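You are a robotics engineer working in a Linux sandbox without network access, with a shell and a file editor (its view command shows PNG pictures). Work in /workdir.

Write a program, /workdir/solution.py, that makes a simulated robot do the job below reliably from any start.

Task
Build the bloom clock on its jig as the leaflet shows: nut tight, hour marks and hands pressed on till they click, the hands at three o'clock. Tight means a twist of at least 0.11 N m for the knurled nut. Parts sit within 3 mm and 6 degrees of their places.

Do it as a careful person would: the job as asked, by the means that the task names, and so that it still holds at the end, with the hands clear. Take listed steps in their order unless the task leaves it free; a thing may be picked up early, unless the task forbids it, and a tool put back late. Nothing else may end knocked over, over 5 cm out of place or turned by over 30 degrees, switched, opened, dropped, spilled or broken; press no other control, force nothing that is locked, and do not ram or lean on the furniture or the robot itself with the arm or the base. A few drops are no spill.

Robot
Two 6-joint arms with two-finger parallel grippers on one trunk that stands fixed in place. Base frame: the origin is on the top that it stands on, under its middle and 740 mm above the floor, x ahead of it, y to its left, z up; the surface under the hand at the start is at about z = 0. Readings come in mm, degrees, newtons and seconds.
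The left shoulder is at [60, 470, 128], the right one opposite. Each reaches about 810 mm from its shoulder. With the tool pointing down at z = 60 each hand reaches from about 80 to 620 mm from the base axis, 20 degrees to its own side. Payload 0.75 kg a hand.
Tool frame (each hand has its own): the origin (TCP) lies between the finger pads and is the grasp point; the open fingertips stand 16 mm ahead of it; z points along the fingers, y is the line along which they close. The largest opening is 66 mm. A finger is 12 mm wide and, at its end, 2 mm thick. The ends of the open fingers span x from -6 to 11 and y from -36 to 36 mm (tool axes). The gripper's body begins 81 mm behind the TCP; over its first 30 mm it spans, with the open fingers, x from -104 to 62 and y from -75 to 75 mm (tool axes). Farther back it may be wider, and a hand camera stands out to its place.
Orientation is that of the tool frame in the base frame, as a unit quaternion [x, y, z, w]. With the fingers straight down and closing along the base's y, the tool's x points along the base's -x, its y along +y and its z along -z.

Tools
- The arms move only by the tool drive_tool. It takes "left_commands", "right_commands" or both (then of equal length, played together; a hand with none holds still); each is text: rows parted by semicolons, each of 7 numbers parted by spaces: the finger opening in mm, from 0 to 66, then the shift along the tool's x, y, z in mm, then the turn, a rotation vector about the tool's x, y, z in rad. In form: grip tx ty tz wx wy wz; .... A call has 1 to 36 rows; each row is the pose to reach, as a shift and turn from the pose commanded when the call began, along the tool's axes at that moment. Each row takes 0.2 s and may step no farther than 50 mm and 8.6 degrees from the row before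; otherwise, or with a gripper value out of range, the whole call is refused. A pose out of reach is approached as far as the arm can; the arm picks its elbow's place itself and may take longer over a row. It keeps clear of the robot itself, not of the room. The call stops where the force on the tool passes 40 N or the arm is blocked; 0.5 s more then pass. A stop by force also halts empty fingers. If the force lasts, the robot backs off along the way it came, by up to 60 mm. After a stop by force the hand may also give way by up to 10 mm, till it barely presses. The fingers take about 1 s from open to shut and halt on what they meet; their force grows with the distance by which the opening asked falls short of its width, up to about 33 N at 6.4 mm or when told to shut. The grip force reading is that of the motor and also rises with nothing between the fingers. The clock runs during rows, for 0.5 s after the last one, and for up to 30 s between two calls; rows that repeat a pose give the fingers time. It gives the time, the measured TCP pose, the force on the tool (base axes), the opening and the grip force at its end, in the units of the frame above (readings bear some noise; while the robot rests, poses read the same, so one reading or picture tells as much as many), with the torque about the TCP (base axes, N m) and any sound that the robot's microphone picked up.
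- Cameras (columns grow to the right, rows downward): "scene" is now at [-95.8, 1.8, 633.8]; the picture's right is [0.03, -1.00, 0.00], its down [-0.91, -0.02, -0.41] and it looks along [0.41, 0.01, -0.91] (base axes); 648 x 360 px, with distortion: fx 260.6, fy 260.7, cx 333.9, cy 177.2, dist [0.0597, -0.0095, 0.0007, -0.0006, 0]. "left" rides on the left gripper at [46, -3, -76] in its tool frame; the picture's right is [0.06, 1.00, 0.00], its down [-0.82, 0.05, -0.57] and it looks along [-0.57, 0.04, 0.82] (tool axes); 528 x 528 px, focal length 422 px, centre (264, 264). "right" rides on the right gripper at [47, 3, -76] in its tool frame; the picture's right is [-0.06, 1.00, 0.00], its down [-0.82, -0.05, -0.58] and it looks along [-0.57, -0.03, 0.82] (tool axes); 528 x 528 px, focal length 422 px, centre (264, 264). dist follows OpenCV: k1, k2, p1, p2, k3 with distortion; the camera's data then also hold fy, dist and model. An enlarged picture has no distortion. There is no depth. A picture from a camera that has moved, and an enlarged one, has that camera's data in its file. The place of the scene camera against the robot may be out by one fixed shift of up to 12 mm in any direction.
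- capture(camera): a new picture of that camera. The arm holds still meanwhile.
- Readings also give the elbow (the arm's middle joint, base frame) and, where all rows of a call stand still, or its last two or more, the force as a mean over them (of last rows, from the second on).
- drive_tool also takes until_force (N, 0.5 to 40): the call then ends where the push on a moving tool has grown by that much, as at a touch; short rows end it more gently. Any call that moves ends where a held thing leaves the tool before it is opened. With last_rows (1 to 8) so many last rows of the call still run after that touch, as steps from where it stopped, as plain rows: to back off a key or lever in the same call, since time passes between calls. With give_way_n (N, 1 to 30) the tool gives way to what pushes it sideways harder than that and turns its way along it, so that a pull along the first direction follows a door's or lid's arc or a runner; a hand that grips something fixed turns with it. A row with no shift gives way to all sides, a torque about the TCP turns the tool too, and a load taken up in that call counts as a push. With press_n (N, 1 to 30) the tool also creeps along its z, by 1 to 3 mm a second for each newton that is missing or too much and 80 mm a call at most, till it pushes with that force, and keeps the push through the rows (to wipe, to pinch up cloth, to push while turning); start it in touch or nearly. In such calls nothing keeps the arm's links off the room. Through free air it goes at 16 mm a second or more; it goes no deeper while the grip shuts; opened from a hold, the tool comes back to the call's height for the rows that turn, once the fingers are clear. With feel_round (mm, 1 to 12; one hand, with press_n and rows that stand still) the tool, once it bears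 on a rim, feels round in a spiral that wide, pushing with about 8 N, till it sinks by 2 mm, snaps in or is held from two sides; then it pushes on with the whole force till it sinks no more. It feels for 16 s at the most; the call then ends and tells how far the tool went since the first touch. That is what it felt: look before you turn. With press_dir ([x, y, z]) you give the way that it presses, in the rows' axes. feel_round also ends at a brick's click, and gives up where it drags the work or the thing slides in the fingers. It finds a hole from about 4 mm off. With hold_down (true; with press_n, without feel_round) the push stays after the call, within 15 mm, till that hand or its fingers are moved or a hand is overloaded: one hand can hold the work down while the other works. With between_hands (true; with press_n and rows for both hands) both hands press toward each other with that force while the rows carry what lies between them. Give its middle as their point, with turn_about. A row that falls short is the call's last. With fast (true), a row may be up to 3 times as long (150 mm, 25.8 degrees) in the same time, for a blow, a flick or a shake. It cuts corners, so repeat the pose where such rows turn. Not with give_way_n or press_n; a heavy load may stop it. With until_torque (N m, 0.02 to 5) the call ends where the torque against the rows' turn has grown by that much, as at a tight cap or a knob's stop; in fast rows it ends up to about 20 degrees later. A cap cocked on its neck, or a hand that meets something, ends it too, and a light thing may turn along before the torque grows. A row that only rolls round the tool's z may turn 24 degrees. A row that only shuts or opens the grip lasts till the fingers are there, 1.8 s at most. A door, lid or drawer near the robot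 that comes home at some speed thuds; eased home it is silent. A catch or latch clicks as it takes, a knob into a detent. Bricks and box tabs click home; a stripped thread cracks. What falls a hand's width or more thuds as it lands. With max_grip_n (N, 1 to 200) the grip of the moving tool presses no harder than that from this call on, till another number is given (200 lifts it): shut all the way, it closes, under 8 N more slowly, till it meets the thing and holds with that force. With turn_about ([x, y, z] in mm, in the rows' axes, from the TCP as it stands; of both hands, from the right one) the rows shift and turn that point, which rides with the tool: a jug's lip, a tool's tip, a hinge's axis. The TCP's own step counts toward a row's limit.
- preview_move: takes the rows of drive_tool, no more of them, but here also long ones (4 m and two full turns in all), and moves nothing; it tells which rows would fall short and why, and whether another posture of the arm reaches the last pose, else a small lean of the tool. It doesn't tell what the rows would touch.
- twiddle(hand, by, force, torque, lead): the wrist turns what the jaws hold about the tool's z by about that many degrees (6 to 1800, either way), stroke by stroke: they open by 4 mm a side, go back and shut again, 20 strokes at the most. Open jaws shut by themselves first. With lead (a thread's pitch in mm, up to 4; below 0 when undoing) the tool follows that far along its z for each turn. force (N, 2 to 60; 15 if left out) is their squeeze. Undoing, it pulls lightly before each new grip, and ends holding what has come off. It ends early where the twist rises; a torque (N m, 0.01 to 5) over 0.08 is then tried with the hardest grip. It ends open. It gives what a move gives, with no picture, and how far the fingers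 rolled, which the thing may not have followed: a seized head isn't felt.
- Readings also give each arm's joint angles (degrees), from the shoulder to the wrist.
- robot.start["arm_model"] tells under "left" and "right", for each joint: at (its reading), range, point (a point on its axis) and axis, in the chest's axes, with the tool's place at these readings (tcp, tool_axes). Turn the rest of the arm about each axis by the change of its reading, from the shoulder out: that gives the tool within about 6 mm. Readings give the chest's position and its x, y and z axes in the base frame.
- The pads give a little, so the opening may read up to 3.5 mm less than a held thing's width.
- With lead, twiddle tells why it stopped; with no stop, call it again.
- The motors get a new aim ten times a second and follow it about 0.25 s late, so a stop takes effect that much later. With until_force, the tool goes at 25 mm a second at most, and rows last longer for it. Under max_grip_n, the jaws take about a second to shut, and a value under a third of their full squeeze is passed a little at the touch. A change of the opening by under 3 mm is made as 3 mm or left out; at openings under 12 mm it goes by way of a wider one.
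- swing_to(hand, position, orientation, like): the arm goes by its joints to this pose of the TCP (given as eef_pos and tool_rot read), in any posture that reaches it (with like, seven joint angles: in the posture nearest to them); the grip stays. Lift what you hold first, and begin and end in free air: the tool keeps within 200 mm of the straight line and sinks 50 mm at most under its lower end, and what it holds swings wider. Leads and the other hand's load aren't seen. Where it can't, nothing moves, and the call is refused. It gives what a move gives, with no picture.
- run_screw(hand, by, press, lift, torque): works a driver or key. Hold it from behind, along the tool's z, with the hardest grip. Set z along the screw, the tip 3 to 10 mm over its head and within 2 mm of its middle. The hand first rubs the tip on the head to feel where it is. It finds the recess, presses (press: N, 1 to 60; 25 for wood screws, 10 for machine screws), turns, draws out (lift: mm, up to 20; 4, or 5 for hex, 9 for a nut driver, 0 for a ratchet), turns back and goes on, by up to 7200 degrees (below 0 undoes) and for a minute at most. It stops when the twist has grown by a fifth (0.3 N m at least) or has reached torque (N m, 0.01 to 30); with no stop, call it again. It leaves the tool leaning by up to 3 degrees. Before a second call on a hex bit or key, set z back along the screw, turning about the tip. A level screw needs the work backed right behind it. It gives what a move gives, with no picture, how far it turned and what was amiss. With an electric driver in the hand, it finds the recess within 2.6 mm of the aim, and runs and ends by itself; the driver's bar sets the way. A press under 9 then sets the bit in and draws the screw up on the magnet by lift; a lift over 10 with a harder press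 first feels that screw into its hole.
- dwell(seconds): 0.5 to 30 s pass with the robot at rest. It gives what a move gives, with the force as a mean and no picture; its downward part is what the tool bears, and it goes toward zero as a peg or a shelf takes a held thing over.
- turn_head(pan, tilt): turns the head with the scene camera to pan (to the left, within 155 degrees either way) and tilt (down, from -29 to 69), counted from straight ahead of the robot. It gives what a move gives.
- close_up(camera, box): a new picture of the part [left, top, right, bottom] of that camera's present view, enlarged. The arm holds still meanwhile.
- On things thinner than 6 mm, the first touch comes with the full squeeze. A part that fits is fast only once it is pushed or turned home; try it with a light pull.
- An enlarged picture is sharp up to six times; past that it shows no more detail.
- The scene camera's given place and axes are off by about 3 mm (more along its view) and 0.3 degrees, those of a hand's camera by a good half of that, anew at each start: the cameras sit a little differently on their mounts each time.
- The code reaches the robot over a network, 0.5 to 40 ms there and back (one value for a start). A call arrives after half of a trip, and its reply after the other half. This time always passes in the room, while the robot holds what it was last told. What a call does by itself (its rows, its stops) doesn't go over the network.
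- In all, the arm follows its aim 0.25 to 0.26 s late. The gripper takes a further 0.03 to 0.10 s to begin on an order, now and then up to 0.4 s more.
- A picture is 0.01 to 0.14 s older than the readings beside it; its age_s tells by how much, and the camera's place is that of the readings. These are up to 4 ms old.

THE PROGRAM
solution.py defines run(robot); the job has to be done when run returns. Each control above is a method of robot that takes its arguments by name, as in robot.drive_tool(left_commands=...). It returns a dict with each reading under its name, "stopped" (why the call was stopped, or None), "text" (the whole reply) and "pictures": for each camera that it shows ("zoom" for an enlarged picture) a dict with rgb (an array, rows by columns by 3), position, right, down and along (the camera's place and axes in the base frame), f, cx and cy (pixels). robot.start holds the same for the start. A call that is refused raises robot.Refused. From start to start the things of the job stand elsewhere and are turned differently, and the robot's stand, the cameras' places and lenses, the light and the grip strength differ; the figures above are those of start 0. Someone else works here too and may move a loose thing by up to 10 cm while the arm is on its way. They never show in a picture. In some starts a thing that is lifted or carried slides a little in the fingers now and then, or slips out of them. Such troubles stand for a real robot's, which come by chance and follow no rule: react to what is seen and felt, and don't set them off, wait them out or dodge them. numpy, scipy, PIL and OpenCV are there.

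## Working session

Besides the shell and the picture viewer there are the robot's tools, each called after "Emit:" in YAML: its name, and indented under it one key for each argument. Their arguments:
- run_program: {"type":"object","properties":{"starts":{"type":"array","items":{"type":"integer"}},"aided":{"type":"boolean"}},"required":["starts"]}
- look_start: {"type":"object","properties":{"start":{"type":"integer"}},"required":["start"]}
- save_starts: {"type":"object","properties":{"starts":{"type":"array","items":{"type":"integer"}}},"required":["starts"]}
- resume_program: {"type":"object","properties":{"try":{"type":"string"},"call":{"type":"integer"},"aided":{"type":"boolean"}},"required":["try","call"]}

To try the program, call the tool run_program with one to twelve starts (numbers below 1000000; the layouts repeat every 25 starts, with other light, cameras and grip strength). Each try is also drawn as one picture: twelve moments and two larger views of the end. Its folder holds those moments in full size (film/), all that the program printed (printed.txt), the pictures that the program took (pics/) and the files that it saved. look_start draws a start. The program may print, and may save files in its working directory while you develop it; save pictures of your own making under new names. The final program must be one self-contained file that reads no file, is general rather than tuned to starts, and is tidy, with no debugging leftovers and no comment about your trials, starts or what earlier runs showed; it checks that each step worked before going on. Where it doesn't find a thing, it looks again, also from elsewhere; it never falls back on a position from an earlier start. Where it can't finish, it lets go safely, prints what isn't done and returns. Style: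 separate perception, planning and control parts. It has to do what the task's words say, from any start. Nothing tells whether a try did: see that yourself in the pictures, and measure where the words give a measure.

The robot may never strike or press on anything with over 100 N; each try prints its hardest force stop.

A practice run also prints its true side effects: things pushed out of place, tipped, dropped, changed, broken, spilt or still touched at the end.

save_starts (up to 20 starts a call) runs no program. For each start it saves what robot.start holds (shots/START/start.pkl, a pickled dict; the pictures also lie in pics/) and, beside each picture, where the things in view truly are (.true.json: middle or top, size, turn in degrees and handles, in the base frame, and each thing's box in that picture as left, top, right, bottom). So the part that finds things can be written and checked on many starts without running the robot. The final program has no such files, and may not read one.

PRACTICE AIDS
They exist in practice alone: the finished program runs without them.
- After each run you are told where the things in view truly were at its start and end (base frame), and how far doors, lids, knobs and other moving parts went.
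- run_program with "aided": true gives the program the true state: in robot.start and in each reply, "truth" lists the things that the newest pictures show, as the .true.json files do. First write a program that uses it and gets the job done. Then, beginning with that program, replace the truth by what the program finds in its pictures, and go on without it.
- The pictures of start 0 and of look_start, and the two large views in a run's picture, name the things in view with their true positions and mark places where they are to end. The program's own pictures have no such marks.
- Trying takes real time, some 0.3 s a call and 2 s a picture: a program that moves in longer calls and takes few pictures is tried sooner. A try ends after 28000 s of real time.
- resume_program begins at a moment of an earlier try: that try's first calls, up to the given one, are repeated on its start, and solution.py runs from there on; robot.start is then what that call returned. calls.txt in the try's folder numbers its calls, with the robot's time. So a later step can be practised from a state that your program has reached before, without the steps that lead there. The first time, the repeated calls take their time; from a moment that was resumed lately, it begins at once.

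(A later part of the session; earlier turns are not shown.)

```bash
cd /workdir; cat src/l_plan.py src/l_transfer.py src/l_zface.py
```

```text
# ======================================================================================
# Planning: postures, ways and looks
# ======================================================================================

# About where a hand's camera is in the tool frame, and the way from there to the fingertips.
EYE = np.mean(list(CAMERA_PLACE.values()), 0)
SIGHT = unit(np.array([-43.0, 0.0, 89.0]))


def elbow_room(base, joints):
    """How much farther the back of the elbow may go toward the wall."""
    return apply(base, rot_z(joints[0]) @ rot_y(joints[1]) @ (UPPER_ARM * UP))[1] - ELBOW_LEAST_Y


def posture(base, tool):
    """Joint angles for a tool pose, if they lie within the ranges that are used."""
    joints = joints_for(base, tool)
    usable = joints is not None and np.all((joints > JOINT_LOW) & (joints < JOINT_HIGH)) and elbow_room(base, joints) > 0
    return joints if usable else None


def strain(joints):
    """How awkward a posture is."""
    return max(0, 75 - joints[2]) / 8 + (joints[3] / 60) ** 2 + max(0, 45 - joints[4]) / 12 + (joints[5] / 110) ** 2


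def park_posture(base):
    """Where an arm waits, out of the scene camera's way."""
    return posture(base, pose(base[:3, 3] * [1, 0.8, 0] + [240, 0, 300], TOOL_DOWN))


def raised(base, joints, height):
    """A posture lifted till the TCP is at least this high, and drawn in or out as far as that needs."""
    tool = tool_pose(base, joints)
    inward = -rot_z(joints[0])[:, 0]
    for pull in sorted(range(-200, 200, 20), key=abs):
        result = posture(base, shifted(tool, max(0, height - tool[2, 3]) * UP + pull * inward))
        if result is not None:
            return result
    return joints


def leg_size(base, start, end):
    """How far the TCP goes and how far the tool turns between two postures, at the quickest rate on the way."""
    tools = [tool_pose(base, joints) for joints in np.linspace(start, end, 5)]
    steps = [inverse(before) @ after for before, after in zip(tools, tools[1:])]
    return (4 * max(np.linalg.norm(step[:3, 3]) for step in steps),
            4 * max(np.linalg.norm(turn_vector(step[:3, :3])) for step in steps))


def gentle_shares(strides):
    """The share of a way that is done after each row, if it is so many full strides long and begins and ends gently."""
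    count = int(strides) + 3
    paces = np.minimum(np.minimum(np.arange(count) + 1, count - np.arange(count)), 3)
    return np.cumsum(paces) / paces.sum()


def plan_slide(base, start, goal, stride):
    """Postures, one for each row, that take the tool straight from one pose to another."""
    step = inverse(start) @ goal
    strides = max(np.linalg.norm(step[:3, 3]) / stride, np.linalg.norm(turn_vector(step[:3, :3])) / 5)
    postures = [joints_for(base, blend(start, goal, share)) for share in gentle_shares(strides)]
    if any(joints is None for joints in postures):
        raise Trouble("a pose is out of reach")
    return postures


def fewest_joints(rates, miss, enough):
    """A change of one or two of the finer joints that makes up for a miss, given how each joint moves the point."""
    best = (np.inf, None)
    for chosen in ([], [0], [4], [3], [0, 4], [3, 4], [0, 3]):
        change = np.zeros(6)
        if chosen:
            change[chosen] = np.linalg.lstsq(rates[chosen].T, miss, rcond=None)[0]
        left = np.linalg.norm(miss - change @ rates)
        effort = np.abs(change) @ np.linalg.norm(rates, axis=1) / max(np.linalg.norm(miss), 1e-3)
        best = min(best, (100 * max(0, left - enough) + len(chosen) + effort + 0.4 * (3 in chosen), change), key=lambda pair: pair[0])
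    return best[1]


def plan_way(solids, base, start, goal, opening, held=None, keep=25.0):
    """Postures between which an arm can go straight, as low as it keeps clear. The ends may lie nearer to things."""
    ends = [(tool_pose(base, joints)[:3, 3], clearance(solids, base, joints, opening, held, keep)) for joints in (start, goal)]
    least_room = min(elbow_room(base, start), 0) - 3

    def free(before, after):
        length, turn = leg_size(base, before, after)
        for joints in np.linspace(before, after, int(length / 15 + turn / 8) + 2):
            place = tool_pose(base, joints)[:3, 3]
            need = min(keep, *(gap - 1 + 0.15 * np.linalg.norm(place - end) for end, gap in ends))
            if elbow_room(base, joints) < least_room or clearance(solids, base, joints, opening, held, keep) < need:
                return False
        return True

    for middle, height in product(([], [park_posture(base)]), (0, 60, 100, 130, 170, 230, 300)):
        way = [start, raised(base, start, height), *middle, raised(base, goal, height), goal]
        way = way[:1] + [after for before, after in zip(way, way[1:]) if np.abs(after - before).max() > 1e-3]
        if all(free(before, after) for before, after in zip(way, way[1:])):
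            return way[1:]
    raise Trouble("there is no free way")


def looking(target, distance, turn):
    """The tool pose with this turn whose camera has a point in line with the fingertips."""
    return pose(target - turn @ (EYE + distance * SIGHT), turn)


def in_sight(solids, eye, point, radius):
    """Whether a ball round a point can be seen, but for what is right next to it."""
    span = np.linalg.norm(eye - point)
    steps = np.arange(2 * radius + 6, span, 4.0)
    line = point + steps[:, None] * (eye - point) / span
    return all(np.all(solid.distance(line) > radius * (1 - steps / span)) for solid in solids)


def family(kind):
    return kind.split()[-1]


def same_part(one, other):
    return family(one.kind) == family(other.kind) and flat_distance(middle_of(one), middle_of(other)) < 8


def merged(bench, found, eye):
    """The loose parts, from those found in a new picture and those known before."""
    solids, parts = bench.solids(bench.loose), list(found)
    for old in bench.loose:
        near = [new for new in parts if same_part(new, old)]
        hidden = not in_sight(solids, eye, middle_of(old) + 3 * UP, 0) or not in_sight(solids, eye + [0, 0, -40], middle_of(old), 0)
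        if near and any(old is part for part in bench.examined) or hidden:
            parts = [new for new in parts if not any(new is other for other in near)] + [old]
    return parts


def plan_look(solids, base, target, distance, opening, avoid=()):
    """An easy posture, if any, from which the hand's camera sees a point, from other sides than those to be avoided."""
    options = []
    for yaw, pitch in product(range(-165, 181, 15), (0, -15, 15, -30, 30)):
        tool = looking(target, distance, tool_turn(yaw, pitch))
        joints = posture(base, tool)
        if joints is not None and all(angle_between(tool[:3, :3] @ SIGHT, sight) > 20 for sight in avoid):
            options.append((strain(joints) + abs(pitch) / 20, joints, apply(tool, EYE)))
    for _, joints, eye in sorted(options, key=lambda option: option[0]):
        if in_sight(solids, eye, target, 8) and clearance(solids, base, joints, opening) > 15:
            return joints
    return None


def plan_face_looks(solids, base, face, count, keep):
    """Postures from which a hand's camera sees the face, as unlike each other as may be; an easy one comes first."""
    options, outward = [], heading(face[:3, 3] - base[:3, 3])
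    for distance, bearing, slant, roll in product((230, 330, 450, 600), (-50, -20, 0, 20, 50), (10, 30, 45, 57), (-100, -45, 0, 45, 100)):
        turn = tool_turn(outward + bearing + roll)
        turn = swing_onto(turn @ SIGHT, rot_z(outward + bearing) @ rot_y(-slant) @ -UP) @ turn
        joints = posture(base, looking(face[:3, 3], distance, turn))
        if joints is not None and joints[1] > -25 and clearance(solids, base, joints, WIDE_OPEN, None, keep + 1) > keep:
            options.append((strain(joints) + abs(distance - 330) / 50 + slant / 30, joints))
    chosen = [joints for _, joints in sorted(options, key=lambda option: option[0])[:1]]
    while 0 < len(chosen) < min(count, len(options)):
        chosen.append(max((joints for _, joints in options),
                          key=lambda joints: min(np.linalg.norm((joints - other) * [2, 2, 2, 1, 1.5, 0.6]) for other in chosen)))
    return chosen[:1] + sorted(chosen[1:], key=lambda joints: joints[5])


# ======================================================================================
# Planning: grasps and transfers
# ======================================================================================

# How a part is to be taken: the tool's pose in the part's frame, and the fingers' opening on the way in.
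Grasp = namedtuple("Grasp", "tool opening")
HOVER = 28.0
RELEASE = 8.0


def tilt_of(frame):
    return angle_between(frame[:3, 2], UP)


def levelled(part):
    """A round part's frame, turned about its axis so that its y is level; other parts stay as they are."""
    if part.kind not in ROUND:
        return part
    return Part(part.kind, pose(part.frame[:3, 3], rot_z(heading(part.frame[:3, 2])) @ rot_y(tilt_of(part.frame))))


def squared(held):
    """A round part in the tool frame, turned about its axis so that its y lies across the fingers."""
    if held.kind not in ROUND:
        return held
    return Part(held.kind, held.frame @ pose(rotation=rot_z(heading(held.frame[1]) - 90)))


def spins_of(frame):
    """The turns about a levelled frame's axis at which the fingers close level."""
    return range(0, 360, 15) if abs(frame[2, 2]) > 0.97 else (0, 180)


def equivalents(kind, frame):
    """The frames in which a part would sit the same."""
    spins = spins_of(frame) if kind in ROUND else range(0, 360, 90 if kind == "movement" else 360)
    return [frame @ pose(rotation=rot_z(spin)) for spin in spins]


def tool_on(kind, spin, pitch):
    """The tool's pose in a part's frame, with the fingertips as far down its sides as they may be."""
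    grip, turn = GRIPS[kind], tool_turn(spin, pitch)
    if abs(pitch) > 62:
        return pose(grip.middle * UP - turn @ (FINGERTIPS - 2 * UP), turn)
    aside = -2.6 if kind == "nut" and pitch == 0 else np.clip(-pitch / 22, -2, 2)
    height = grip.lowest + (5 - abs(aside)) * abs(np.sin(np.radians(pitch)))
    return pose(height * UP - turn @ (FINGERTIPS + [aside, 0, 0]), turn)


def backed(tool, distance):
    return tool @ pose([0, 0, -distance])


def hover_over(tool, rise):
    """A pose this much higher, and shifted so that the hand's camera sees past what it holds."""
    sight = tool[:3, :3] @ SIGHT
    away = unit(tool[:3, 0] * [-1, -1, 0])
    return shifted(tool, rise * UP + 18 * away * (1 if sight @ away > -0.1 else -1))


def pose_cost(base, tool):
    """How awkward a tool pose is; infinite if it can't be had."""
    lean = angle_between(tool[:3, 2], -UP)
    joints = posture(base, tool) if lean < 61 else None
    return np.inf if joints is None else strain(joints) + (lean / 25) ** 2


def sight_cost(kind, spin):
    """A clock hand is best held with its blade aslant away from the camera, where it shows and hides nothing."""
    aslant = abs(wrap(spin))
    return 0 if kind not in BLADE_LENGTH or 30 <= aslant <= 60 else 3 if aslant <= 90 else 12


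def room_cost(solids, base, tools, opening):
    """How cramped the first of some poses is; infinite if the hand can't be at each of them."""
    postures = [posture(base, tool) for tool in (shifted(tools[0], 5 * UP), *tools)]
    if any(joints is None for joints in postures) or any(clearance(solids, base, joints, opening + 2, None, 1) < 0.5 for joints in postures[1:]):
        return np.inf
    return 4 - clearance(solids, base, postures[0], opening + 12, None, 4)


def cheapest(options, extra):
    """Of (cost, option) pairs, the option whose cost is least once extra(option) is added, with that cost."""
    best = (np.inf, None)
    for cost, option in sorted(options, key=lambda pair: pair[0]):
        if cost >= best[0]:
            break
        best = min(best, (cost + extra(option), option), key=lambda pair: pair[0])
    return best


def plan_seating(solids, base, held, seats, slack=0.0):
    """Of the seats, listed with a cost each, the best one for a part that is held so, and its whole cost."""
    back = inverse(held.frame)

    def room(seat):
        tool = shifted(seat @ back, slack * UP)
        tools = [tool, backed(tool, HOVER / 2), backed(tool, HOVER), hover_over(tool, 20 + GATES[held.kind][0][0])]
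        return room_cost(solids, base, tools, GRIPS[held.kind].width + RELEASE)

    return cheapest([(cost + pose_cost(base, frame @ back), frame) for cost, seat in seats for frame in equivalents(held.kind, seat)], room)


def plan_grasp(solids, base, part, seats):
    """The best way to take a part so that it can be brought to one of the seats, and its cost."""
    kind, frame = part
    steep = kind in MARKS and (tilt_of(frame) > 15 or any(tilt_of(seat) > 15 for _, seat in seats))
    pitches = range(-145, 146, 5) if steep else (0, -10, 10, -18, 18, -25, 25, -32, 32)
    seatings = {}

    def rest_of_cost(option):
        spin, pitch, opening = option
        tool = tool_on(kind, spin, pitch)
        key = (pitch, 0 if kind in ROUND else spin)
        if key not in seatings:
            seatings[key] = plan_seating(solids, base, Part(kind, inverse(tool_on(kind, key[1], pitch))), seats)[0]
        if seatings[key] == np.inf:
            return np.inf
        tools = [backed(frame @ tool, distance) for distance in (0, 10, HOVER)] + [shifted(frame @ tool, HOVER * UP)]
        return seatings[key] + room_cost(solids, base, tools, opening)

    poses = [(pose_cost(base, frame @ tool_on(kind, spin, pitch)) + sight_cost(kind, spin), spin, pitch)
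             for spin in spins_of(frame) for pitch in pitches]
    cost, option = cheapest([(cost + extra, (spin, pitch, GRIPS[kind].width + gap))
                             for cost, spin, pitch in poses for gap, extra in ((12, 0), (6, 2))], rest_of_cost)
    return cost, option and Grasp(tool_on(kind, *option[:2]), option[2])


def free_spots(things, eye, count):
    """Places on the table, well apart, that are roomy, handy for the right arm and in the scene camera's sight."""
    points = np.array(list(product(range(130, 471, 20), range(-430, 31, 20), [10.0])))
    room = np.min([thing.distance(points) for thing in things], 0)
    worth = np.minimum(room, 110) - 0.15 * np.abs(np.linalg.norm((points - SHOULDER["right"])[:, :2], axis=1) - 340)
    spots = []
    for index in np.argsort(-worth):
        apart = all(flat_distance(points[index], spot) > 90 for spot in spots)
        if len(spots) < count and apart and room[index] > 35 and in_sight(things, eye, points[index], 8):
            spots.append(points[index] * [1, 1, 0])
    return spots


def ways_to_rest(kind, things, eye):
    """Ways to lay a part on a free spot of the table."""
    turns = [rot_z(way) for way in range(0, 360, 60 if kind in BLADE_LENGTH else 360)]
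    if kind in MARKS:
        turns += [rot_z(way) @ rot_y(90) for way in range(0, 360, 45)]
    parts = [resting(kind, spot, 0, turn) for spot in free_spots(things, eye, 3) for turn in turns]
    return [part for part in parts if min(thing.distance(part_balls(part)[:, :3]).min() for thing in things) > 10]


def plan_stopovers(bench, eye, base, kind, seats, without=()):
    """Those of them from which an arm can take the part on to one of the seats, with a cost each."""
    solids = bench.solids(without)
    stops = [(plan_grasp(solids, base, part, seats)[0], part.frame) for part in ways_to_rest(kind, bench.things(without), eye)]
    return [(cost, frame) for cost, frame in stops if cost < np.inf]


# ======================================================================================
# Planning: the face between two hands
# ======================================================================================

RIM_OPENING = 50.0
RIM_LEAN = 26.0
RIM_GAP = 9.0


def rim_point(bite):
    """The point of the tool frame between the fingers' far edges, this high over their ends."""
    return np.array([np.interp(bite, FINGER[:, 0], FINGER[:, 1]), 0, FINGERTIP_Z - bite])


def tool_at_rim(bearing, bite, gap=0.0):
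    """In the face's frame, the pose of a hand whose two fingers lean under the rim at a bearing, or stand off it by a gap."""
    half = RIM_OPENING / 2 + np.interp(bite, FINGER[:, 0], FINGER[:, 3])
    turn = tool_turn(bearing + 180, -RIM_LEAN)
    touch = rot_z(bearing) @ [np.sqrt(FACE_RADIUS ** 2 - half ** 2) + gap, 0, -FACE_THICKNESS]
    return pose(touch - turn @ rim_point(bite), turn)


def plan_rim_hold(solids, bases, face, seat, bite):
    """For each hand, the bearing in the face's frame at which it best takes the face to bring it to its seat."""
    def spread(bearing):
        return {"left": bearing, "right": bearing + 180}

    def cost(bearing):
        total = 0.0
        for (side, own), frame in product(spread(bearing).items(), (face, seat)):
            tools = [frame @ tool_at_rim(own, bite, gap) for gap in (0, RIM_GAP)] + [shifted(frame @ tool_at_rim(own, bite), 50 * UP)]
            postures = [posture(bases[side], tool) for tool in tools]
            if any(joints is None for joints in postures):
                return np.inf
            room = min(clearance(solids, bases[side], joints, RIM_OPENING, None, 10) for joints in postures)
            total += np.inf if room < 1.5 else max(map(strain, postures)) + (10 - room) / 2
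        return total

    least, bearing = min((cost(bearing), bearing) for bearing in range(20, 161, 5))
    if least == np.inf:
        raise Trouble("there is no room for both hands at the face's rim")
    return spread(bearing)
```

```bash
cd /workdir; cat src/m_arm.py src/n_cameras.py src/p_rig.py
```

```text
# ======================================================================================
# Control: one arm
# ======================================================================================

class Link:
    """Passes calls on to the robot, and counts the clicks that it hears."""

    def __init__(self, robot):
        self.robot, self.start, self.clicks = robot, robot.start, 0

    def call(self, name, **arguments):
        try:
            reply = getattr(self.robot, name)(**arguments)
        except self.robot.Refused as refusal:
            raise Trouble(f"the robot refused a call: {refusal}") from None
        self.clicks += any("heard" in line and ("snap" in line or "click" in line) for line in reply["text"].splitlines())
        return reply


class Arm:
    """Drives one arm in true coordinates, allowing for its joints' offsets, sag, friction and softness."""

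    STIFFNESS = np.array([2.9, 4.6, 6.0, 0.95, 2.15, 0.25])  # N m for each degree that a joint trails its aim
    SAG = np.array([0, 1.67, 0.81, 4.25, 1.17, 0])  # degrees for each metre of lever
    FRICTION = np.array([0.13, 0.41, 0.39, 0.15, 0.21, 0.14])  # degrees that a moving joint trails by
    LOAD_FRICTION = np.array([0, 0.84, 0, 0, 0, 0])  # and so many more for each metre of lever

    def __init__(self, link, side):
        self.link, self.side = link, side
        self.stated_base = self.base = pose(SHOULDER[side])
        self.offsets = np.zeros(6)
        self.take(link.start)
        self.aim = self.read.copy()
        self.grip = WIDE_OPEN
        self.sticking = np.zeros((2, 6))  # degrees by which each joint has turned out to stick beyond that, either way

    def take(self, reply):
        self.reply = reply
        self.stated = pose(reply[self.side + "_eef_pos"], Rotation.from_quat(reply[self.side + "_tool_rot"]).as_matrix())
        self.read = joints_for(self.stated_base, self.stated)
        self.opening = reply[self.side + "_opening"]

    @property
    def joints(self):
        return self.read + self.offsets

    @property
    def tool(self):
        return tool_pose(self.base, self.joints)

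    def aim_for(self, joints, sense=0):
        """The aim that holds true joint angles, or that just brings each joint there in a sense (-1, 0 or 1)."""
        lever = levers(self.base, joints)
        return joints - self.offsets - self.SAG * lever + sense * (self.FRICTION + self.LOAD_FRICTION * np.abs(lever))

    def bias_for(self, joints, point, force):
        """What has to be added to the aim, in a posture, for a point of the tool frame to push with a force."""
        return joint_torques(self.base, joints, apply(tool_pose(self.base, joints), point), force) / self.STIFFNESS

    def rates(self, point):
        """How a point that rides with the hand moves for a degree of each joint, one row for each."""
        points, axes = joint_axes(self.base, self.joints)
        return np.radians(np.cross(axes, point - points))

    def rows(self, aims):
        back, rows = inverse(tool_pose(self.stated_base, self.aim)), []
        for aim in aims:
            step = back @ tool_pose(self.stated_base, aim)
            rows.append(" ".join(f"{value:.6f}" for value in (self.grip, *step[:3, 3], *np.radians(turn_vector(step[:3, :3])))))
        return "; ".join(rows)

    def drive(self, aims, **options):
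        drive_together({self: aims}, **options)

    def rest(self):
        """Makes the place where the arm is its aim, whatever it was told before."""
        self.aim = self.aim_for(self.joints)
        goal = tool_pose(self.stated_base, self.aim)
        self.take(self.link.call("swing_to", hand=self.side, position=goal[:3, 3].tolist(),
                                 orientation=Rotation.from_matrix(goal[:3, :3]).as_quat().tolist(),
                                 like=np.insert(self.aim * JOINT_SENSE[self.side], 2, 0).tolist()))

    def aims_through(self, postures, start=None):
        """Aims that bring the arm through postures, one for each row, and leave it at ease in the last."""
        steps = np.diff([self.joints if start is None else start, *postures], axis=0)
        aims = [self.aim_for(joints, np.clip(step / 0.01, -1, 1)) for joints, step in zip(postures, steps)]
        return aims + aims[-1:] + [self.aim_for(postures[-1])]

    def follow(self, way, stride=42.0):
        """Goes by its joints through some postures, starting and stopping gently at each."""
        postures = []
        for start, end in zip([self.joints, *way], way):
            length, turn = leg_size(self.base, start, end)
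            postures += [start + share * (end - start) for share in gentle_shares(max(length / stride, turn / 7.0))]
        self.drive(self.aims_through(postures))

    def slide(self, goal, stride=8.0):
        """Takes the tool straight to a pose."""
        self.drive(self.aims_through(plan_slide(self.base, self.tool, goal, stride)))

    def jog(self, change, point):
        """Turns some joints by a little and keeps the others still; learns from where a point of the tool frame gets to."""
        before, sense = apply(self.tool, point), np.sign(change)
        goal, turned = self.joints + change, np.flatnonzero(change)
        entries = (sense[turned] > 0).astype(int), turned
        urge = np.zeros(6)
        urge[turned] = sense[turned] * self.sticking[entries]
        self.drive([self.aim_for(goal, sense) + urge] * 2 + [self.aim_for(goal) + urge / 2])
        rates = self.rates(before)[turned]
        lacking = change[turned] - np.linalg.lstsq(rates.T, apply(self.tool, point) - before, rcond=None)[0]
        self.sticking[entries] = np.clip(self.sticking[entries] + 0.6 * sense[turned] * lacking, -0.1, 0.35)

    def settle(self, point, target, within, way=None, slack=None):
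        """Brings a point of the tool frame onto a line through a target, and, given a slack, that near along it.

        Unless another way is given, the line is that along which the shoulder alone moves the point.
        """
        for attempt in range(16):
            here = apply(self.tool, point)
            rates = self.rates(here)
            line = unit(rates[1] if way is None else way)
            miss = target - here
            along = miss @ line
            aside = miss - along * line
            ease = 1 + max(0, attempt - 5) / 10
            short = slack is not None and abs(along) > slack * ease
            if np.linalg.norm(aside) < within * ease and not short:
                return True
            change = np.array([0, short * along / (rates[1] @ line), 0, 0, 0, 0])
            rates -= np.outer(rates @ line, line)
            self.jog(change + fewest_joints(rates, aside - change @ rates, 0.7 * within), point)
        return False

    def sink(self, depth):
        """Lowers the hand by the shoulder alone; it bears on what it meets with about 1 N for each mm left."""
        start, shoulder = self.joints, np.eye(6)[1]
        turn = -depth / self.rates(self.tool[:3, 3])[1, 2]
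        shares = gentle_shares(abs(depth) / 3)
        self.drive([self.aim_for(start + share * turn * shoulder, np.sign(turn) * shoulder) for share in (*shares, 1)])

    def bearing_down(self, depth):
        """The aim at which the hand follows by so many mm if what it bears on gives way."""
        shoulder = np.eye(6)[1]
        return self.aim_for(self.joints - depth / self.rates(self.tool[:3, 3])[1, 2] * shoulder, shoulder)

    def relax(self):
        self.drive([self.aim_for(self.joints)])

    def push(self, point, force, depth):
        """Pushes down with a point of the tool frame, ever harder up to a force, and eases off."""
        base, bias = self.bearing_down(depth), self.bias_for(self.joints, point, -force * UP)
        self.drive([base + share * bias for share in (0.2, 0.4, 0.6, 0.8, 1, 1, 1, 0.5, 0)])
        trace("push", None, None, force=force, F=self.reply[self.side + "_wrist_force"], p=apply(self.tool, point))

    def roll_to(self, angle, **options):
        """Rolls the hand about its own axis, to an angle of the last joint."""
        count = int(abs(angle - self.aim[5]) / (12 if options else 22)) + 1
        self.drive([np.r_[self.aim[:5], value] for value in np.linspace(self.aim[5], angle, count + 1)[1:]], **options)

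    def twist(self, torque):
        """Rolls on by small steps till the hand twists this hard; gives the hardest twist that it felt."""
        felt = 0.0
        for _ in range(40):
            self.drive([self.aim + max(torque - felt, 0.08) / self.STIFFNESS[5] * np.eye(6)[5]] * 3)
            felt = max(felt, -np.dot(self.reply[self.side + "_ft_torque"], self.tool[:3, 2]))
            trace("twist", None, None, q=self.joints[5], tq=self.reply[self.side + "_ft_torque"])
            if felt >= torque:
                break
        return felt

    def set_grip(self, opening, squeeze=200):
        self.grip = opening
        self.drive([self.aim] * 2, max_grip_n=squeeze)


def short_steps(aims):
    """The same aims for each arm, with more between them wherever a row would be too long."""
    lines = {arm: np.array([arm.aim, *rows]) for arm, rows in aims.items()}
    sizes = []
    for arm, line in lines.items():
        tools = [tool_pose(arm.stated_base, aim) for aim in line]
        steps = [inverse(before) @ after for before, after in zip(tools, tools[1:])]
        turns = np.where(np.abs(np.diff(line[:, :5], axis=0)).max(1) < 1e-9, 23.0, 8.2)
        sizes.append([max(np.linalg.norm(step[:3, 3]) / 48, np.linalg.norm(turn_vector(step[:3, :3])) / most) for step, most in zip(steps, turns)])
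    counts = np.max(sizes, 0).astype(int) + 1
    return {arm: [aim for before, after, count in zip(line, line[1:], counts) for aim in np.linspace(before, after, count + 1)[1:]]
            for arm, line in lines.items()}


def drive_together(aims, **options):
    """Sends joint aims, one for each row, to one arm or to both."""
    aims = short_steps(aims)
    link, count = next((arm.link, len(rows)) for arm, rows in aims.items())
    for first in range(0, count, 36):
        parts = {arm: rows[first:first + 36] for arm, rows in aims.items()}
        reply = link.call("drive_tool", **{arm.side + "_commands": arm.rows(rows) for arm, rows in parts.items()}, **options)
        for arm, rows in parts.items():
            arm.take(reply)
            arm.aim = np.array(rows[-1])
        if reply["stopped"]:
            for arm in aims:
                arm.rest()
            raise Stopped(f"an arm was stopped: {reply['stopped']}")


# ======================================================================================
# Control: the cameras
# ======================================================================================

class Cameras:
    """Takes pictures, takes the colour cast out of them and gives them their true camera poses."""

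    def __init__(self, link, arms, calibration):
        self.link, self.arms, self.calibration = link, arms, calibration
        self.last = dict(link.start["pictures"])
        self.casts = {name: table_colour(picture["rgb"]) for name, picture in self.last.items()}

    def view_of(self, name, picture):
        if name == "scene":
            view = View(picture, stated_frame(picture) @ self.calibration.mounts[name])
        else:
            arm = self.arms[name]
            view = View(picture, arm.tool @ self.calibration.mounts[name])
            view.covers = [apply(arm.tool, corners) for corners in finger_covers(arm.opening)]
        view.rgb *= self.casts[name].mean() / self.casts[name]
        return view

    def whole(self, name):
        self.last[name] = self.link.call("capture", camera=name)["pictures"][name]
        return self.present(name)

    def present(self, name):
        """How a camera stands now, with its last whole picture."""
        return self.view_of(name, self.last[name])

    def enlarged(self, name, corner, size):
        box = [int(round(value)) for value in (*corner, *(corner + size))]
        return self.view_of(name, self.link.call("close_up", camera=name, box=box)["pictures"]["zoom"])

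    def close(self, name, point, radius):
        """An enlarged picture of a ball round a point."""
        present = self.present(name)
        size = present.size * np.clip(2 * radius * present.scale(point) / present.size[1], 1 / 6, 1)
        return self.enlarged(name, np.clip(present.project(point) - size / 2, 0, present.size - size), size)

    def survey(self):
        """The whole bench from the scene camera, pieced together from enlarged pictures."""
        whole = self.whole("scene")
        places = box_skin((*BENCH_LOW, 0), (*BENCH_HIGH, 0), 20)
        pixels = np.clip(whole.project(places), 1, whole.size - 1)
        size = whole.size * max(0.52 * whole.focal[0] / whole.size[0], 1 / 6)
        tiles = []
        for cell in np.unique((pixels - pixels.min(0)) // (size - 8), axis=0):
            tile = self.enlarged("scene", np.clip(pixels.min(0) + cell * (size - 8) - 4, 0, whole.size - size), size)
            grid = np.stack(np.meshgrid(*(np.arange(4.0, length - 4, 4) for length in tile.size)), -1)
            same = whole.sample(whole.rgb, whole.project(tile.eye + 500 * tile.ray(grid)))
            tile.rgb *= np.median(same / np.maximum(tile.sample(tile.rgb, grid), 1))
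            tiles.append(tile)
        return overhead(tiles, BENCH_LOW, BENCH_HIGH, 1.5)


# ======================================================================================
# Control: arms and cameras together
# ======================================================================================

class Rig:
    """The robot with what it knows of itself and of the bench."""

    def __init__(self, robot):
        self.link = Link(robot)
        self.arms = {side: Arm(self.link, side) for side in SHOULDER}
        self.calibration = Calibration({side: arm.stated[:3, :3].T @ stated_frame(robot.start["pictures"][side])[:3, :3]
                                        for side, arm in self.arms.items()})
        self.cameras = Cameras(self.link, self.arms, self.calibration)
        self.bench = Bench()

    def travel(self, arm, goal, held=None, keep=25.0):
        """Takes an arm to a posture, round all that is known to stand on the bench."""
        if goal is None:
            raise Trouble("a pose is out of reach")
        way = plan_way(self.bench.solids(), arm.base, arm.joints, goal, max(arm.opening, arm.grip), held, keep)
        if way:
            arm.follow(way)

    def park(self, arm):
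        if np.abs(arm.joints - park_posture(arm.base)).max() > 8:
            self.travel(arm, park_posture(arm.base))

    def make_way(self, arm=None):
        """Parks each arm but this one."""
        for other in self.arms.values():
            if other is not arm:
                self.park(other)

    def set_up(self):
        """Finds out where the fixed things stand and how the arms and cameras truly sit."""
        self.calibration.forget()
        self.adopt_calibration()
        for arm in self.arms.values():
            arm.rest()
            self.park(arm)
            self.sight_fingertips(arm)
        self.link.call("turn_head", pan=-17, tilt=56)
        self.calibrate_scene()
        if self.bench.face_rest is None:
            self.bench.face_rest = pose(self.bench.face[:3, 3] * [1, 1, 0])
        self.survey_fixtures()
        for arm in self.arms.values():
            self.calibrate(arm, 8)
        if flat_distance(self.locate_face()[1][:3, 3], self.bench.face[:3, 3]) > 2:
            raise Trouble("the face has been moved")
        self.survey_fixtures()

    def survey_fixtures(self):
        view, bench = self.cameras.survey(), self.bench
        bench.leaflet, bench.jig = find_leaflet(view), find_jig(view)
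        if bench.leaflet is None or bench.jig is None:
            raise Trouble("the jig or the leaflet is not to be seen")
        bench.board = find_board(view, bench.jig)
        bench.loose = find_parts(view, bench)

    def survey(self):
        """Looks over the bench anew; parts that were seen closely, or that are hidden now, are kept in mind."""
        self.make_way()
        view, bench = self.cameras.survey(), self.bench
        board = find_board(view, bench.jig)
        bench.board = bench.board if board is None else board
        bench.loose = merged(bench, find_parts(view, bench), view.eye)
        trace("survey", None, None, n=[sum(part.kind == kind for part in bench.loose) for kind in PIECES], board=board if board is None else [*board[:2, 3], heading(board[:3, 0])])

    def search(self):
        """Looks over the bench with the hands' cameras, for parts that the scene camera does not make out."""
        bench = self.bench
        for y, x in product((-380, -200, -20, 160), (140, 400)):
            arm = self.arms["right" if y < 100 else "left"]
            joints = plan_look(bench.solids(), arm.base, np.array([x, y, 70.0]), 260, WIDE_OPEN)
            if joints is not None:
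                self.make_way(arm)
                arm.grip = WIDE_OPEN
                self.travel(arm, joints)
                found = find_parts(overhead([self.cameras.whole(arm.side)], BENCH_LOW, BENCH_HIGH, 1.5), bench)
                bench.loose += [new for new in found if not any(same_part(new, old) for old in bench.loose)]
                trace("search", None, None, n=[sum(part.kind == kind for part in bench.loose) for kind in PIECES])

    def adopt_calibration(self):
        for side, arm in self.arms.items():
            arm.base, arm.offsets = self.calibration.bases[side], self.calibration.offsets[side]

    def calibrate_scene(self, levels=(FACE_THICKNESS, FACE_REST_TOP + FACE_THICKNESS)):
        """Shows the face to the scene camera; its painted side lies at one of these heights."""
        view, face = self.locate_face()
        self.calibration.add_face(face, min(levels, key=lambda level: abs(level - face[2, 3])))
        self.add_sighting("scene", view.stated, inverse(view.frame) @ face)

    def add_sighting(self, camera, stated, seen):
        self.calibration.add_sighting(camera, stated, seen)
        self.calibration.solve()
        self.adopt_calibration()
        self.bench.face = self.calibration.faces[-1]

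    def locate_face(self):
        """A picture of the scene camera, and the face's pose in it."""
        for height in (FACE_REST_TOP + FACE_THICKNESS, FACE_THICKNESS):
            middle = spot_face(self.cameras.whole("scene"), [280, 0, height], 300)
            if middle is not None:
                view, guess = self.cameras.close("scene", middle, 115), pose(middle)
                variants = face_variants(view, guess, np.arange(-45, 45, 1.5), scales=(0.97, 1, 1.03))
                face = fit_face(view, search_face(view, guess, 20, variants))
                face = face if face is None else face_upright(view, face)
                if face is not None:
                    return view, face
        raise Trouble("the face is not to be seen")

    def sight_fingertips(self, arm):
        views = [self.cameras.close(arm.side, apply(arm.tool, FINGERTIPS + [0, side * arm.opening / 2, 0]), 16) for side in (-1, 1)]
        for view in views:
            view.covers = []
        tool, share, _ = fit_outline(views, partial(finger_outline, arm.opening), arm.tool, (3, 3, 3, 0, 0, 0), (4, 2.5, 1.2, 0.6, 0.3))
        if share > 0.7:
            self.calibration.add_fingertips(arm.side, apply(inverse(views[0].frame) @ tool, FINGERTIPS))

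    def calibrate(self, arm, count):
        """Shows the face to a hand's camera from several postures, keeping well clear while little is known."""
        known = sum(sighting.camera == arm.side for sighting in self.calibration.sightings)
        for joints in plan_face_looks(self.bench.solids(), arm.base, self.bench.face, count, 65 if known < 3 else 35):
            with suppress(Trouble):
                self.travel(arm, joints, keep=50 if known < 3 else 30)
                known += self.sight_face(arm, known < 2)
        self.park(arm)
        if known < 4:
            raise Trouble(f"the {arm.side} hand's camera does not make out the face")

    def sight_face(self, arm, rough):
        guess = self.bench.face
        view = self.cameras.close(arm.side, guess[:3, 3], 150 if rough else 110)
        middle = spot_face(view, guess[:3, 3], 100)
        if middle is None:
            return False
        turn = swing_onto(guess[:3, 3] - view.eye, middle - view.eye)
        guess = pose(view.eye + turn @ (guess[:3, 3] - view.eye), turn @ guess[:3, :3])
        variants = face_variants(view, guess, np.arange(-9, 9.1, 1.5), (-6, -3, 0, 3, 6), np.arange(0.88, 1.13, 0.03))
        face = fit_face(view, search_face(view, guess, 15, variants))
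        if face is not None:
            self.add_sighting(arm.side, arm.read, inverse(view.frame) @ face)
        return face is not None
```

```bash
cd /workdir; cat src/q_hand.py src/r_pair.py
```

```text
# ======================================================================================
# Control: taking and placing parts with one hand
# ======================================================================================

class Hand:
    """Picks parts up and sets them down, measuring them with its own camera on the way."""

    def __init__(self, rig, side):
        self.rig, self.side, self.arm, self.bench = rig, side, rig.arms[side], rig.bench
        self.held = None

    @property
    def part(self):
        """The held part in the base frame."""
        return Part(self.held.kind, self.arm.tool @ self.held.frame)

    def hold(self, part):
        self.held = squared(Part(part.kind, inverse(self.arm.tool) @ part.frame))

    def height_over(self, seat):
        return self.part.frame[2, 3] - seat[2, 3]

    def travel(self, joints):
        self.rig.make_way(self.arm)
        self.rig.travel(self.arm, joints, self.held)

    def close_view(self, point, radius):
        view = self.rig.cameras.close(self.side, point, radius)
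        if self.held is not None:
            view.covers += [apply(self.part.frame, body) for body in bodies_of(self.held.kind)]
        return view

    def view_of(self, part, spare):
        corners = apply(part.frame, np.concatenate(bodies_of(part.kind)))
        middle = (corners.min(0) + corners.max(0)) / 2
        return self.rig.cameras.close(self.side, middle, np.linalg.norm(corners - middle, axis=1).max() + spare)

    def look_at(self, point, distance, avoid=()):
        """Brings the camera to where it sees a point; tells whether there is such a place."""
        joints = plan_look(self.bench.solids(), self.arm.base, point, distance, 50, avoid)
        if joints is not None:
            self.arm.grip = 50.0
            self.travel(joints)
        return joints is not None

    def examine(self, part):
        """How a loose part lies, as seen from near by; None if it is not made out."""
        sights = []
        while len(sights) < 2 and self.look_at(middle_of(part), 185, sights):
            sights.append(self.arm.tool[:3, :3] @ SIGHT)
            view = self.view_of(part, 12)
            found = measure_part(view, ways_to_lie(part), 16 if part.kind == "movement" else 10)
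            trace("examine", view, found, part=part)
            if found is not None:
                return levelled(found)
        return None

    def grasp_for(self, part, seats):
        return plan_grasp(self.bench.solids([part]), self.arm.base, part, seats)[1]

    def pick(self, part, grasp):
        """Takes a part that has been examined, and lifts it clear."""
        arm = self.arm
        arm.grip = grasp.opening
        self.travel(posture(arm.base, backed(part.frame @ grasp.tool, HOVER)))
        view = self.view_of(part, 6)
        seen = measure_part(view, [part], 4, 0.0 if abs(part.frame[2, 2]) > 0.97 else 2.0)
        trace("hover", view, seen, part=part, lean=angle_between(arm.tool[:3, 2], -UP), pitch=angle_between(grasp.tool[:3, 2], -UP))
        self.bench.replace(part, None)
        if seen is None:
            raise Trouble(f"the {part.kind} is no longer where it was")
        tool = seen.frame @ grasp.tool
        arm.slide(backed(tool, 3))
        arm.settle(FINGERTIPS, apply(tool, FINGERTIPS), 0.45, tool[:3, 2], 0.7)
        self.hold(seen)
        arm.set_grip(0, GRIPS[part.kind].squeeze)
        trace("gripped", None, None, opening=arm.opening, off=apply(inverse(tool) @ arm.tool, FINGERTIPS) - FINGERTIPS)
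        arm.slide(shifted(arm.tool, HOVER * UP))
        self.measure_held()

    def measure_held(self):
        """Finds out how the part lies between the fingers."""
        part = self.part
        if not -4.5 < self.arm.opening - GRIPS[part.kind].width < 2:
            raise Trouble(f"the {part.kind} is not between the fingers")
        view = self.view_of(part, 8)
        seen = measure_in_fingers(view, part, self.arm.tool[:3, 1])
        trace("held", view, seen, part=part)
        if seen is None:
            raise Trouble(f"the {part.kind} has slipped")
        self.hold(seen)

    def seat_among(self, seats):
        """The best of some seats for the part as it is held, if it can be brought to any."""
        return plan_seating(self.bench.solids(), self.arm.base, self.held, seats, 2.5)[1]

    def hover(self, seats):
        """Carries the part to over the best of some seats, and tells which that is."""
        seat = self.seat_among(seats)
        if seat is None:
            raise Trouble(f"the {self.held.kind} can't be brought to its place as it is held")
        self.travel(posture(self.arm.base, hover_over(seat @ inverse(self.held.frame), GATES[self.held.kind][0][0] + 14)))
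        return seat

    def set_down(self, seats):
        """Lays the part on the table."""
        seat = self.hover(seats)
        with suppress(Trouble):
            self.measure_held()
        self.arm.slide(shifted(seat @ inverse(self.held.frame), 4 * UP))
        self.arm.sink(self.height_over(seat))
        self.bench.loose.append(self.let_go())

    def lower(self, seat):
        """Threads the part into or onto what takes it, and lets it down as far as it goes without force."""
        arm, (kind, frame) = self.arm, self.held
        for height, within in GATES[kind]:
            arm.slide(shifted(seat @ inverse(frame), (height + 3) * UP))
            arm.settle(frame[:3, 3], seat[:3, 3] + height * UP, within)
        for _ in range(3):
            arm.sink(self.height_over(seat) - LOOSE_HEIGHT[kind] + 1.5)
            trace("sunk", None, None, off=self.part.frame[:3, 3] - seat[:3, 3])
            if self.height_over(seat) < LOOSE_HEIGHT[kind] + 1.5:
                return
        raise Trouble(f"the {kind} does not go into its place")

    def press(self, point, depth, clicks):
        """Presses down with a point of the tool frame, no harder than it takes to hear one more click than so many."""
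        for force in (10, 15, 20, 25, 29):
            if self.rig.link.clicks == clicks:
                self.arm.push(point, force, depth)
        return self.rig.link.clicks > clicks

    def let_go(self):
        """Opens the fingers and draws back; gives the part as it was left."""
        part, self.held = self.part, None
        self.arm.relax()
        self.arm.set_grip(min(max(self.arm.opening, GRIPS[part.kind].width) + RELEASE, WIDE_OPEN))
        self.arm.slide(backed(self.arm.tool, HOVER))
        return part

    def stand_over(self, point, height, roll=None):
        """Brings the fingertips, straight down, to this high over a point."""
        outward = tool_turn(heading(point - self.arm.base[:3, 3]))
        joints = posture(self.arm.base, pose(point + (height + FINGERTIP_Z) * UP, outward))
        self.travel(joints if joints is None or roll is None else np.r_[joints[:5], roll])

    def grip_nut(self, nut):
        """Takes hold of the nut on its thread, with the wrist wound back; gives the nut as it is seen."""
        arm = self.arm
        arm.roll_to(-150)
        view = self.view_of(nut, 6)
        seen = measure_part(view, [nut], 4, 1.0, held=True)
        trace("nut", view, seen, part=nut)
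        if seen is None:
            raise Trouble("the nut is not to be seen on its thread")
        tips = seen.frame[:3, 3] + 3.5 * UP
        if np.linalg.norm(apply(arm.tool, FINGERTIP_Z * UP) - tips) > 5:
            arm.slide(pose(tips + (FINGERTIP_Z + 2) * UP, arm.tool[:3, :3]))
        arm.settle(FINGERTIP_Z * UP, tips, 0.5, UP, 0.8)
        arm.set_grip(0)
        return seen

    def turn_nut(self, nut, seat):
        """Gives the nut one stroke, and the final twist if it comes down on the face; gives it and whether it is tight."""
        arm, tight = self.arm, False
        nut = self.grip_nut(nut)
        begun = arm.joints[5]
        arm.drive([arm.bearing_down(1.5)])
        try:
            arm.roll_to(150, until_torque=0.07)
        except Stopped:
            height = nut.frame[2, 3] - seat[2, 3] - (arm.joints[5] - begun) / 360 * THREAD_PITCH
            trace("met", None, None, h=height)
            if height < 1.2:
                arm.drive([arm.bearing_down(1.0)])
                tight = arm.twist(NUT_TWIST) > 0.85 * NUT_TWIST
            else:
                arm.roll_to(max(arm.aim[5] - 120, -165))
        nut = Part("nut", shifted(nut.frame, (begun - arm.joints[5]) / 360 * THREAD_PITCH * UP))
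        arm.relax()
        arm.set_grip(GRIPS["nut"].width + RELEASE)
        return nut, tight

    def recover(self):
        """Gets clear after a mishap, and finds out whether anything is still between the fingers."""
        arm = self.arm
        if self.held is None and arm.grip == 0:
            arm.set_grip(min(arm.opening + RELEASE + 3, WIDE_OPEN))
        if arm.tool[2, 3] < 150:
            arm.follow([raised(arm.base, arm.joints, arm.tool[2, 3] + 45)], 10)
        if self.held is not None and arm.opening < 2:
            self.held = None
            arm.set_grip(30)


# ======================================================================================
# Control: carrying the face with both hands
# ======================================================================================

class Pair:
    """Carries the face level between the open fingers of both hands, which press lightly on its rim."""

    SQUEEZE = 7.0

    def __init__(self, rig):
        self.rig, self.bench, self.arms = rig, rig.bench, rig.arms
        self.frame = self.face = self.origin = self.bearings = None
        self.bite = self.gap = self.squeeze = 0.0

    def move(self, frame, gap=0.0, squeeze=SQUEEZE, stride=10.0):
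        """Takes the frame that the hands stand round to a new pose, changing their gap and their squeeze on the way."""
        step = inverse(self.frame) @ frame
        shares = gentle_shares(max(np.linalg.norm(step[:3, 3]) / stride, np.linalg.norm(turn_vector(step[:3, :3])) / 2.5,
                                   abs(gap - self.gap) / 3, abs(squeeze - self.squeeze) / 2))
        aims = {}
        for side, arm in self.arms.items():
            postures, biases = [], []
            for share in (0, *shares):
                between = blend(self.frame, frame, share)
                postures.append(joints_for(arm.base, between @ tool_at_rim(self.bearings[side], self.bite, self.gap + share * (gap - self.gap))))
                if postures[-1] is None:
                    raise Trouble("a pose is out of reach")
                inward = -between[:3, :3] @ rot_z(self.bearings[side])[:, 0]
                biases.append(arm.bias_for(postures[-1], rim_point(self.bite), inward * (self.squeeze + share * (squeeze - self.squeeze))))
            aims[arm] = list(arm.aims_through(postures[1:], postures[0]) + np.array(biases[1:] + biases[-1:] * 2))
        self.frame, self.gap, self.squeeze = frame, gap, squeeze
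        drive_together(aims)

    def look(self):
        """Notes the face's pose as the scene camera sees it, if it is about where it is thought to be."""
        guess = self.face
        view = self.rig.cameras.close("scene", guess[:3, 3], 110)
        face = fit_face(view, search_face(view, guess, 8, face_variants(view, guess, np.arange(-4.5, 5, 1.5), (-4, 0, 4))), 5)
        trace("face", view, face, off=None if face is None else face[:3, 3] - guess[:3, 3], turn=None if face is None else turn_vector(face[:3, :3] @ guess[:3, :3].T), z=None if face is None else face[2, 3])
        if face is None:
            raise Trouble("the face is not where it should be")
        self.face = face

    def take(self, seat):
        """Closes both hands on the face's rim."""
        self.face = self.bench.face
        self.origin = pose(self.face[:3, 3], rot_z(heading(self.face[:3, 0])))
        self.bite, self.gap, self.squeeze = np.clip(self.origin[2, 3] - FACE_THICKNESS - 3, 0, 10), RIM_GAP, 0.0
        bases = {side: arm.base for side, arm in self.arms.items()}
        self.bearings = plan_rim_hold(self.bench.solids(face=False), bases, self.origin, seat, self.bite)
        self.frame = shifted(self.origin, 40 * UP)
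        for side, arm in self.arms.items():
            arm.grip = RIM_OPENING
            self.rig.travel(arm, posture(arm.base, self.frame @ tool_at_rim(self.bearings[side], self.bite, RIM_GAP)))
        self.look()
        if flat_distance(self.face[:3, 3], self.origin[:3, 3]) > 3:
            raise Trouble("the face has been moved")
        self.move(self.origin, RIM_GAP, 0)
        self.move(self.origin, 0, 0)
        self.move(self.origin)
        self.face = self.origin

    def carry(self, goal, stride=10.0):
        self.move(goal @ inverse(self.face) @ self.frame, stride=stride)
        self.face = goal

    def bring_to(self, goal, within, stride=10.0):
        """Moves the face till it is seen at a pose."""
        for _ in range(6):
            self.carry(goal, stride)
            self.look()
            if flat_distance(self.face[:3, 3], goal[:3, 3]) < within and np.linalg.norm(turn_vector(self.face[:3, :3] @ goal[:3, :3].T)) < 1 + within / 2:
                return

    def lift(self, height):
        self.carry(shifted(self.face, (height - self.face[2, 3]) * UP))

    def let_go(self):
        self.move(self.frame, 0, 0)
        self.move(self.frame, RIM_GAP, 0)
        self.move(shifted(self.frame, 40 * UP), RIM_GAP, 0)

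    def recover(self):
        """After a mishap, puts the face back where it was taken."""
        if self.squeeze > 0:
            self.lift(FACE_HEIGHT + 60)
            self.carry(shifted(self.origin, (FACE_HEIGHT + 60 - self.origin[2, 3]) * UP), 20)
            self.carry(self.origin)
            self.let_go()
```

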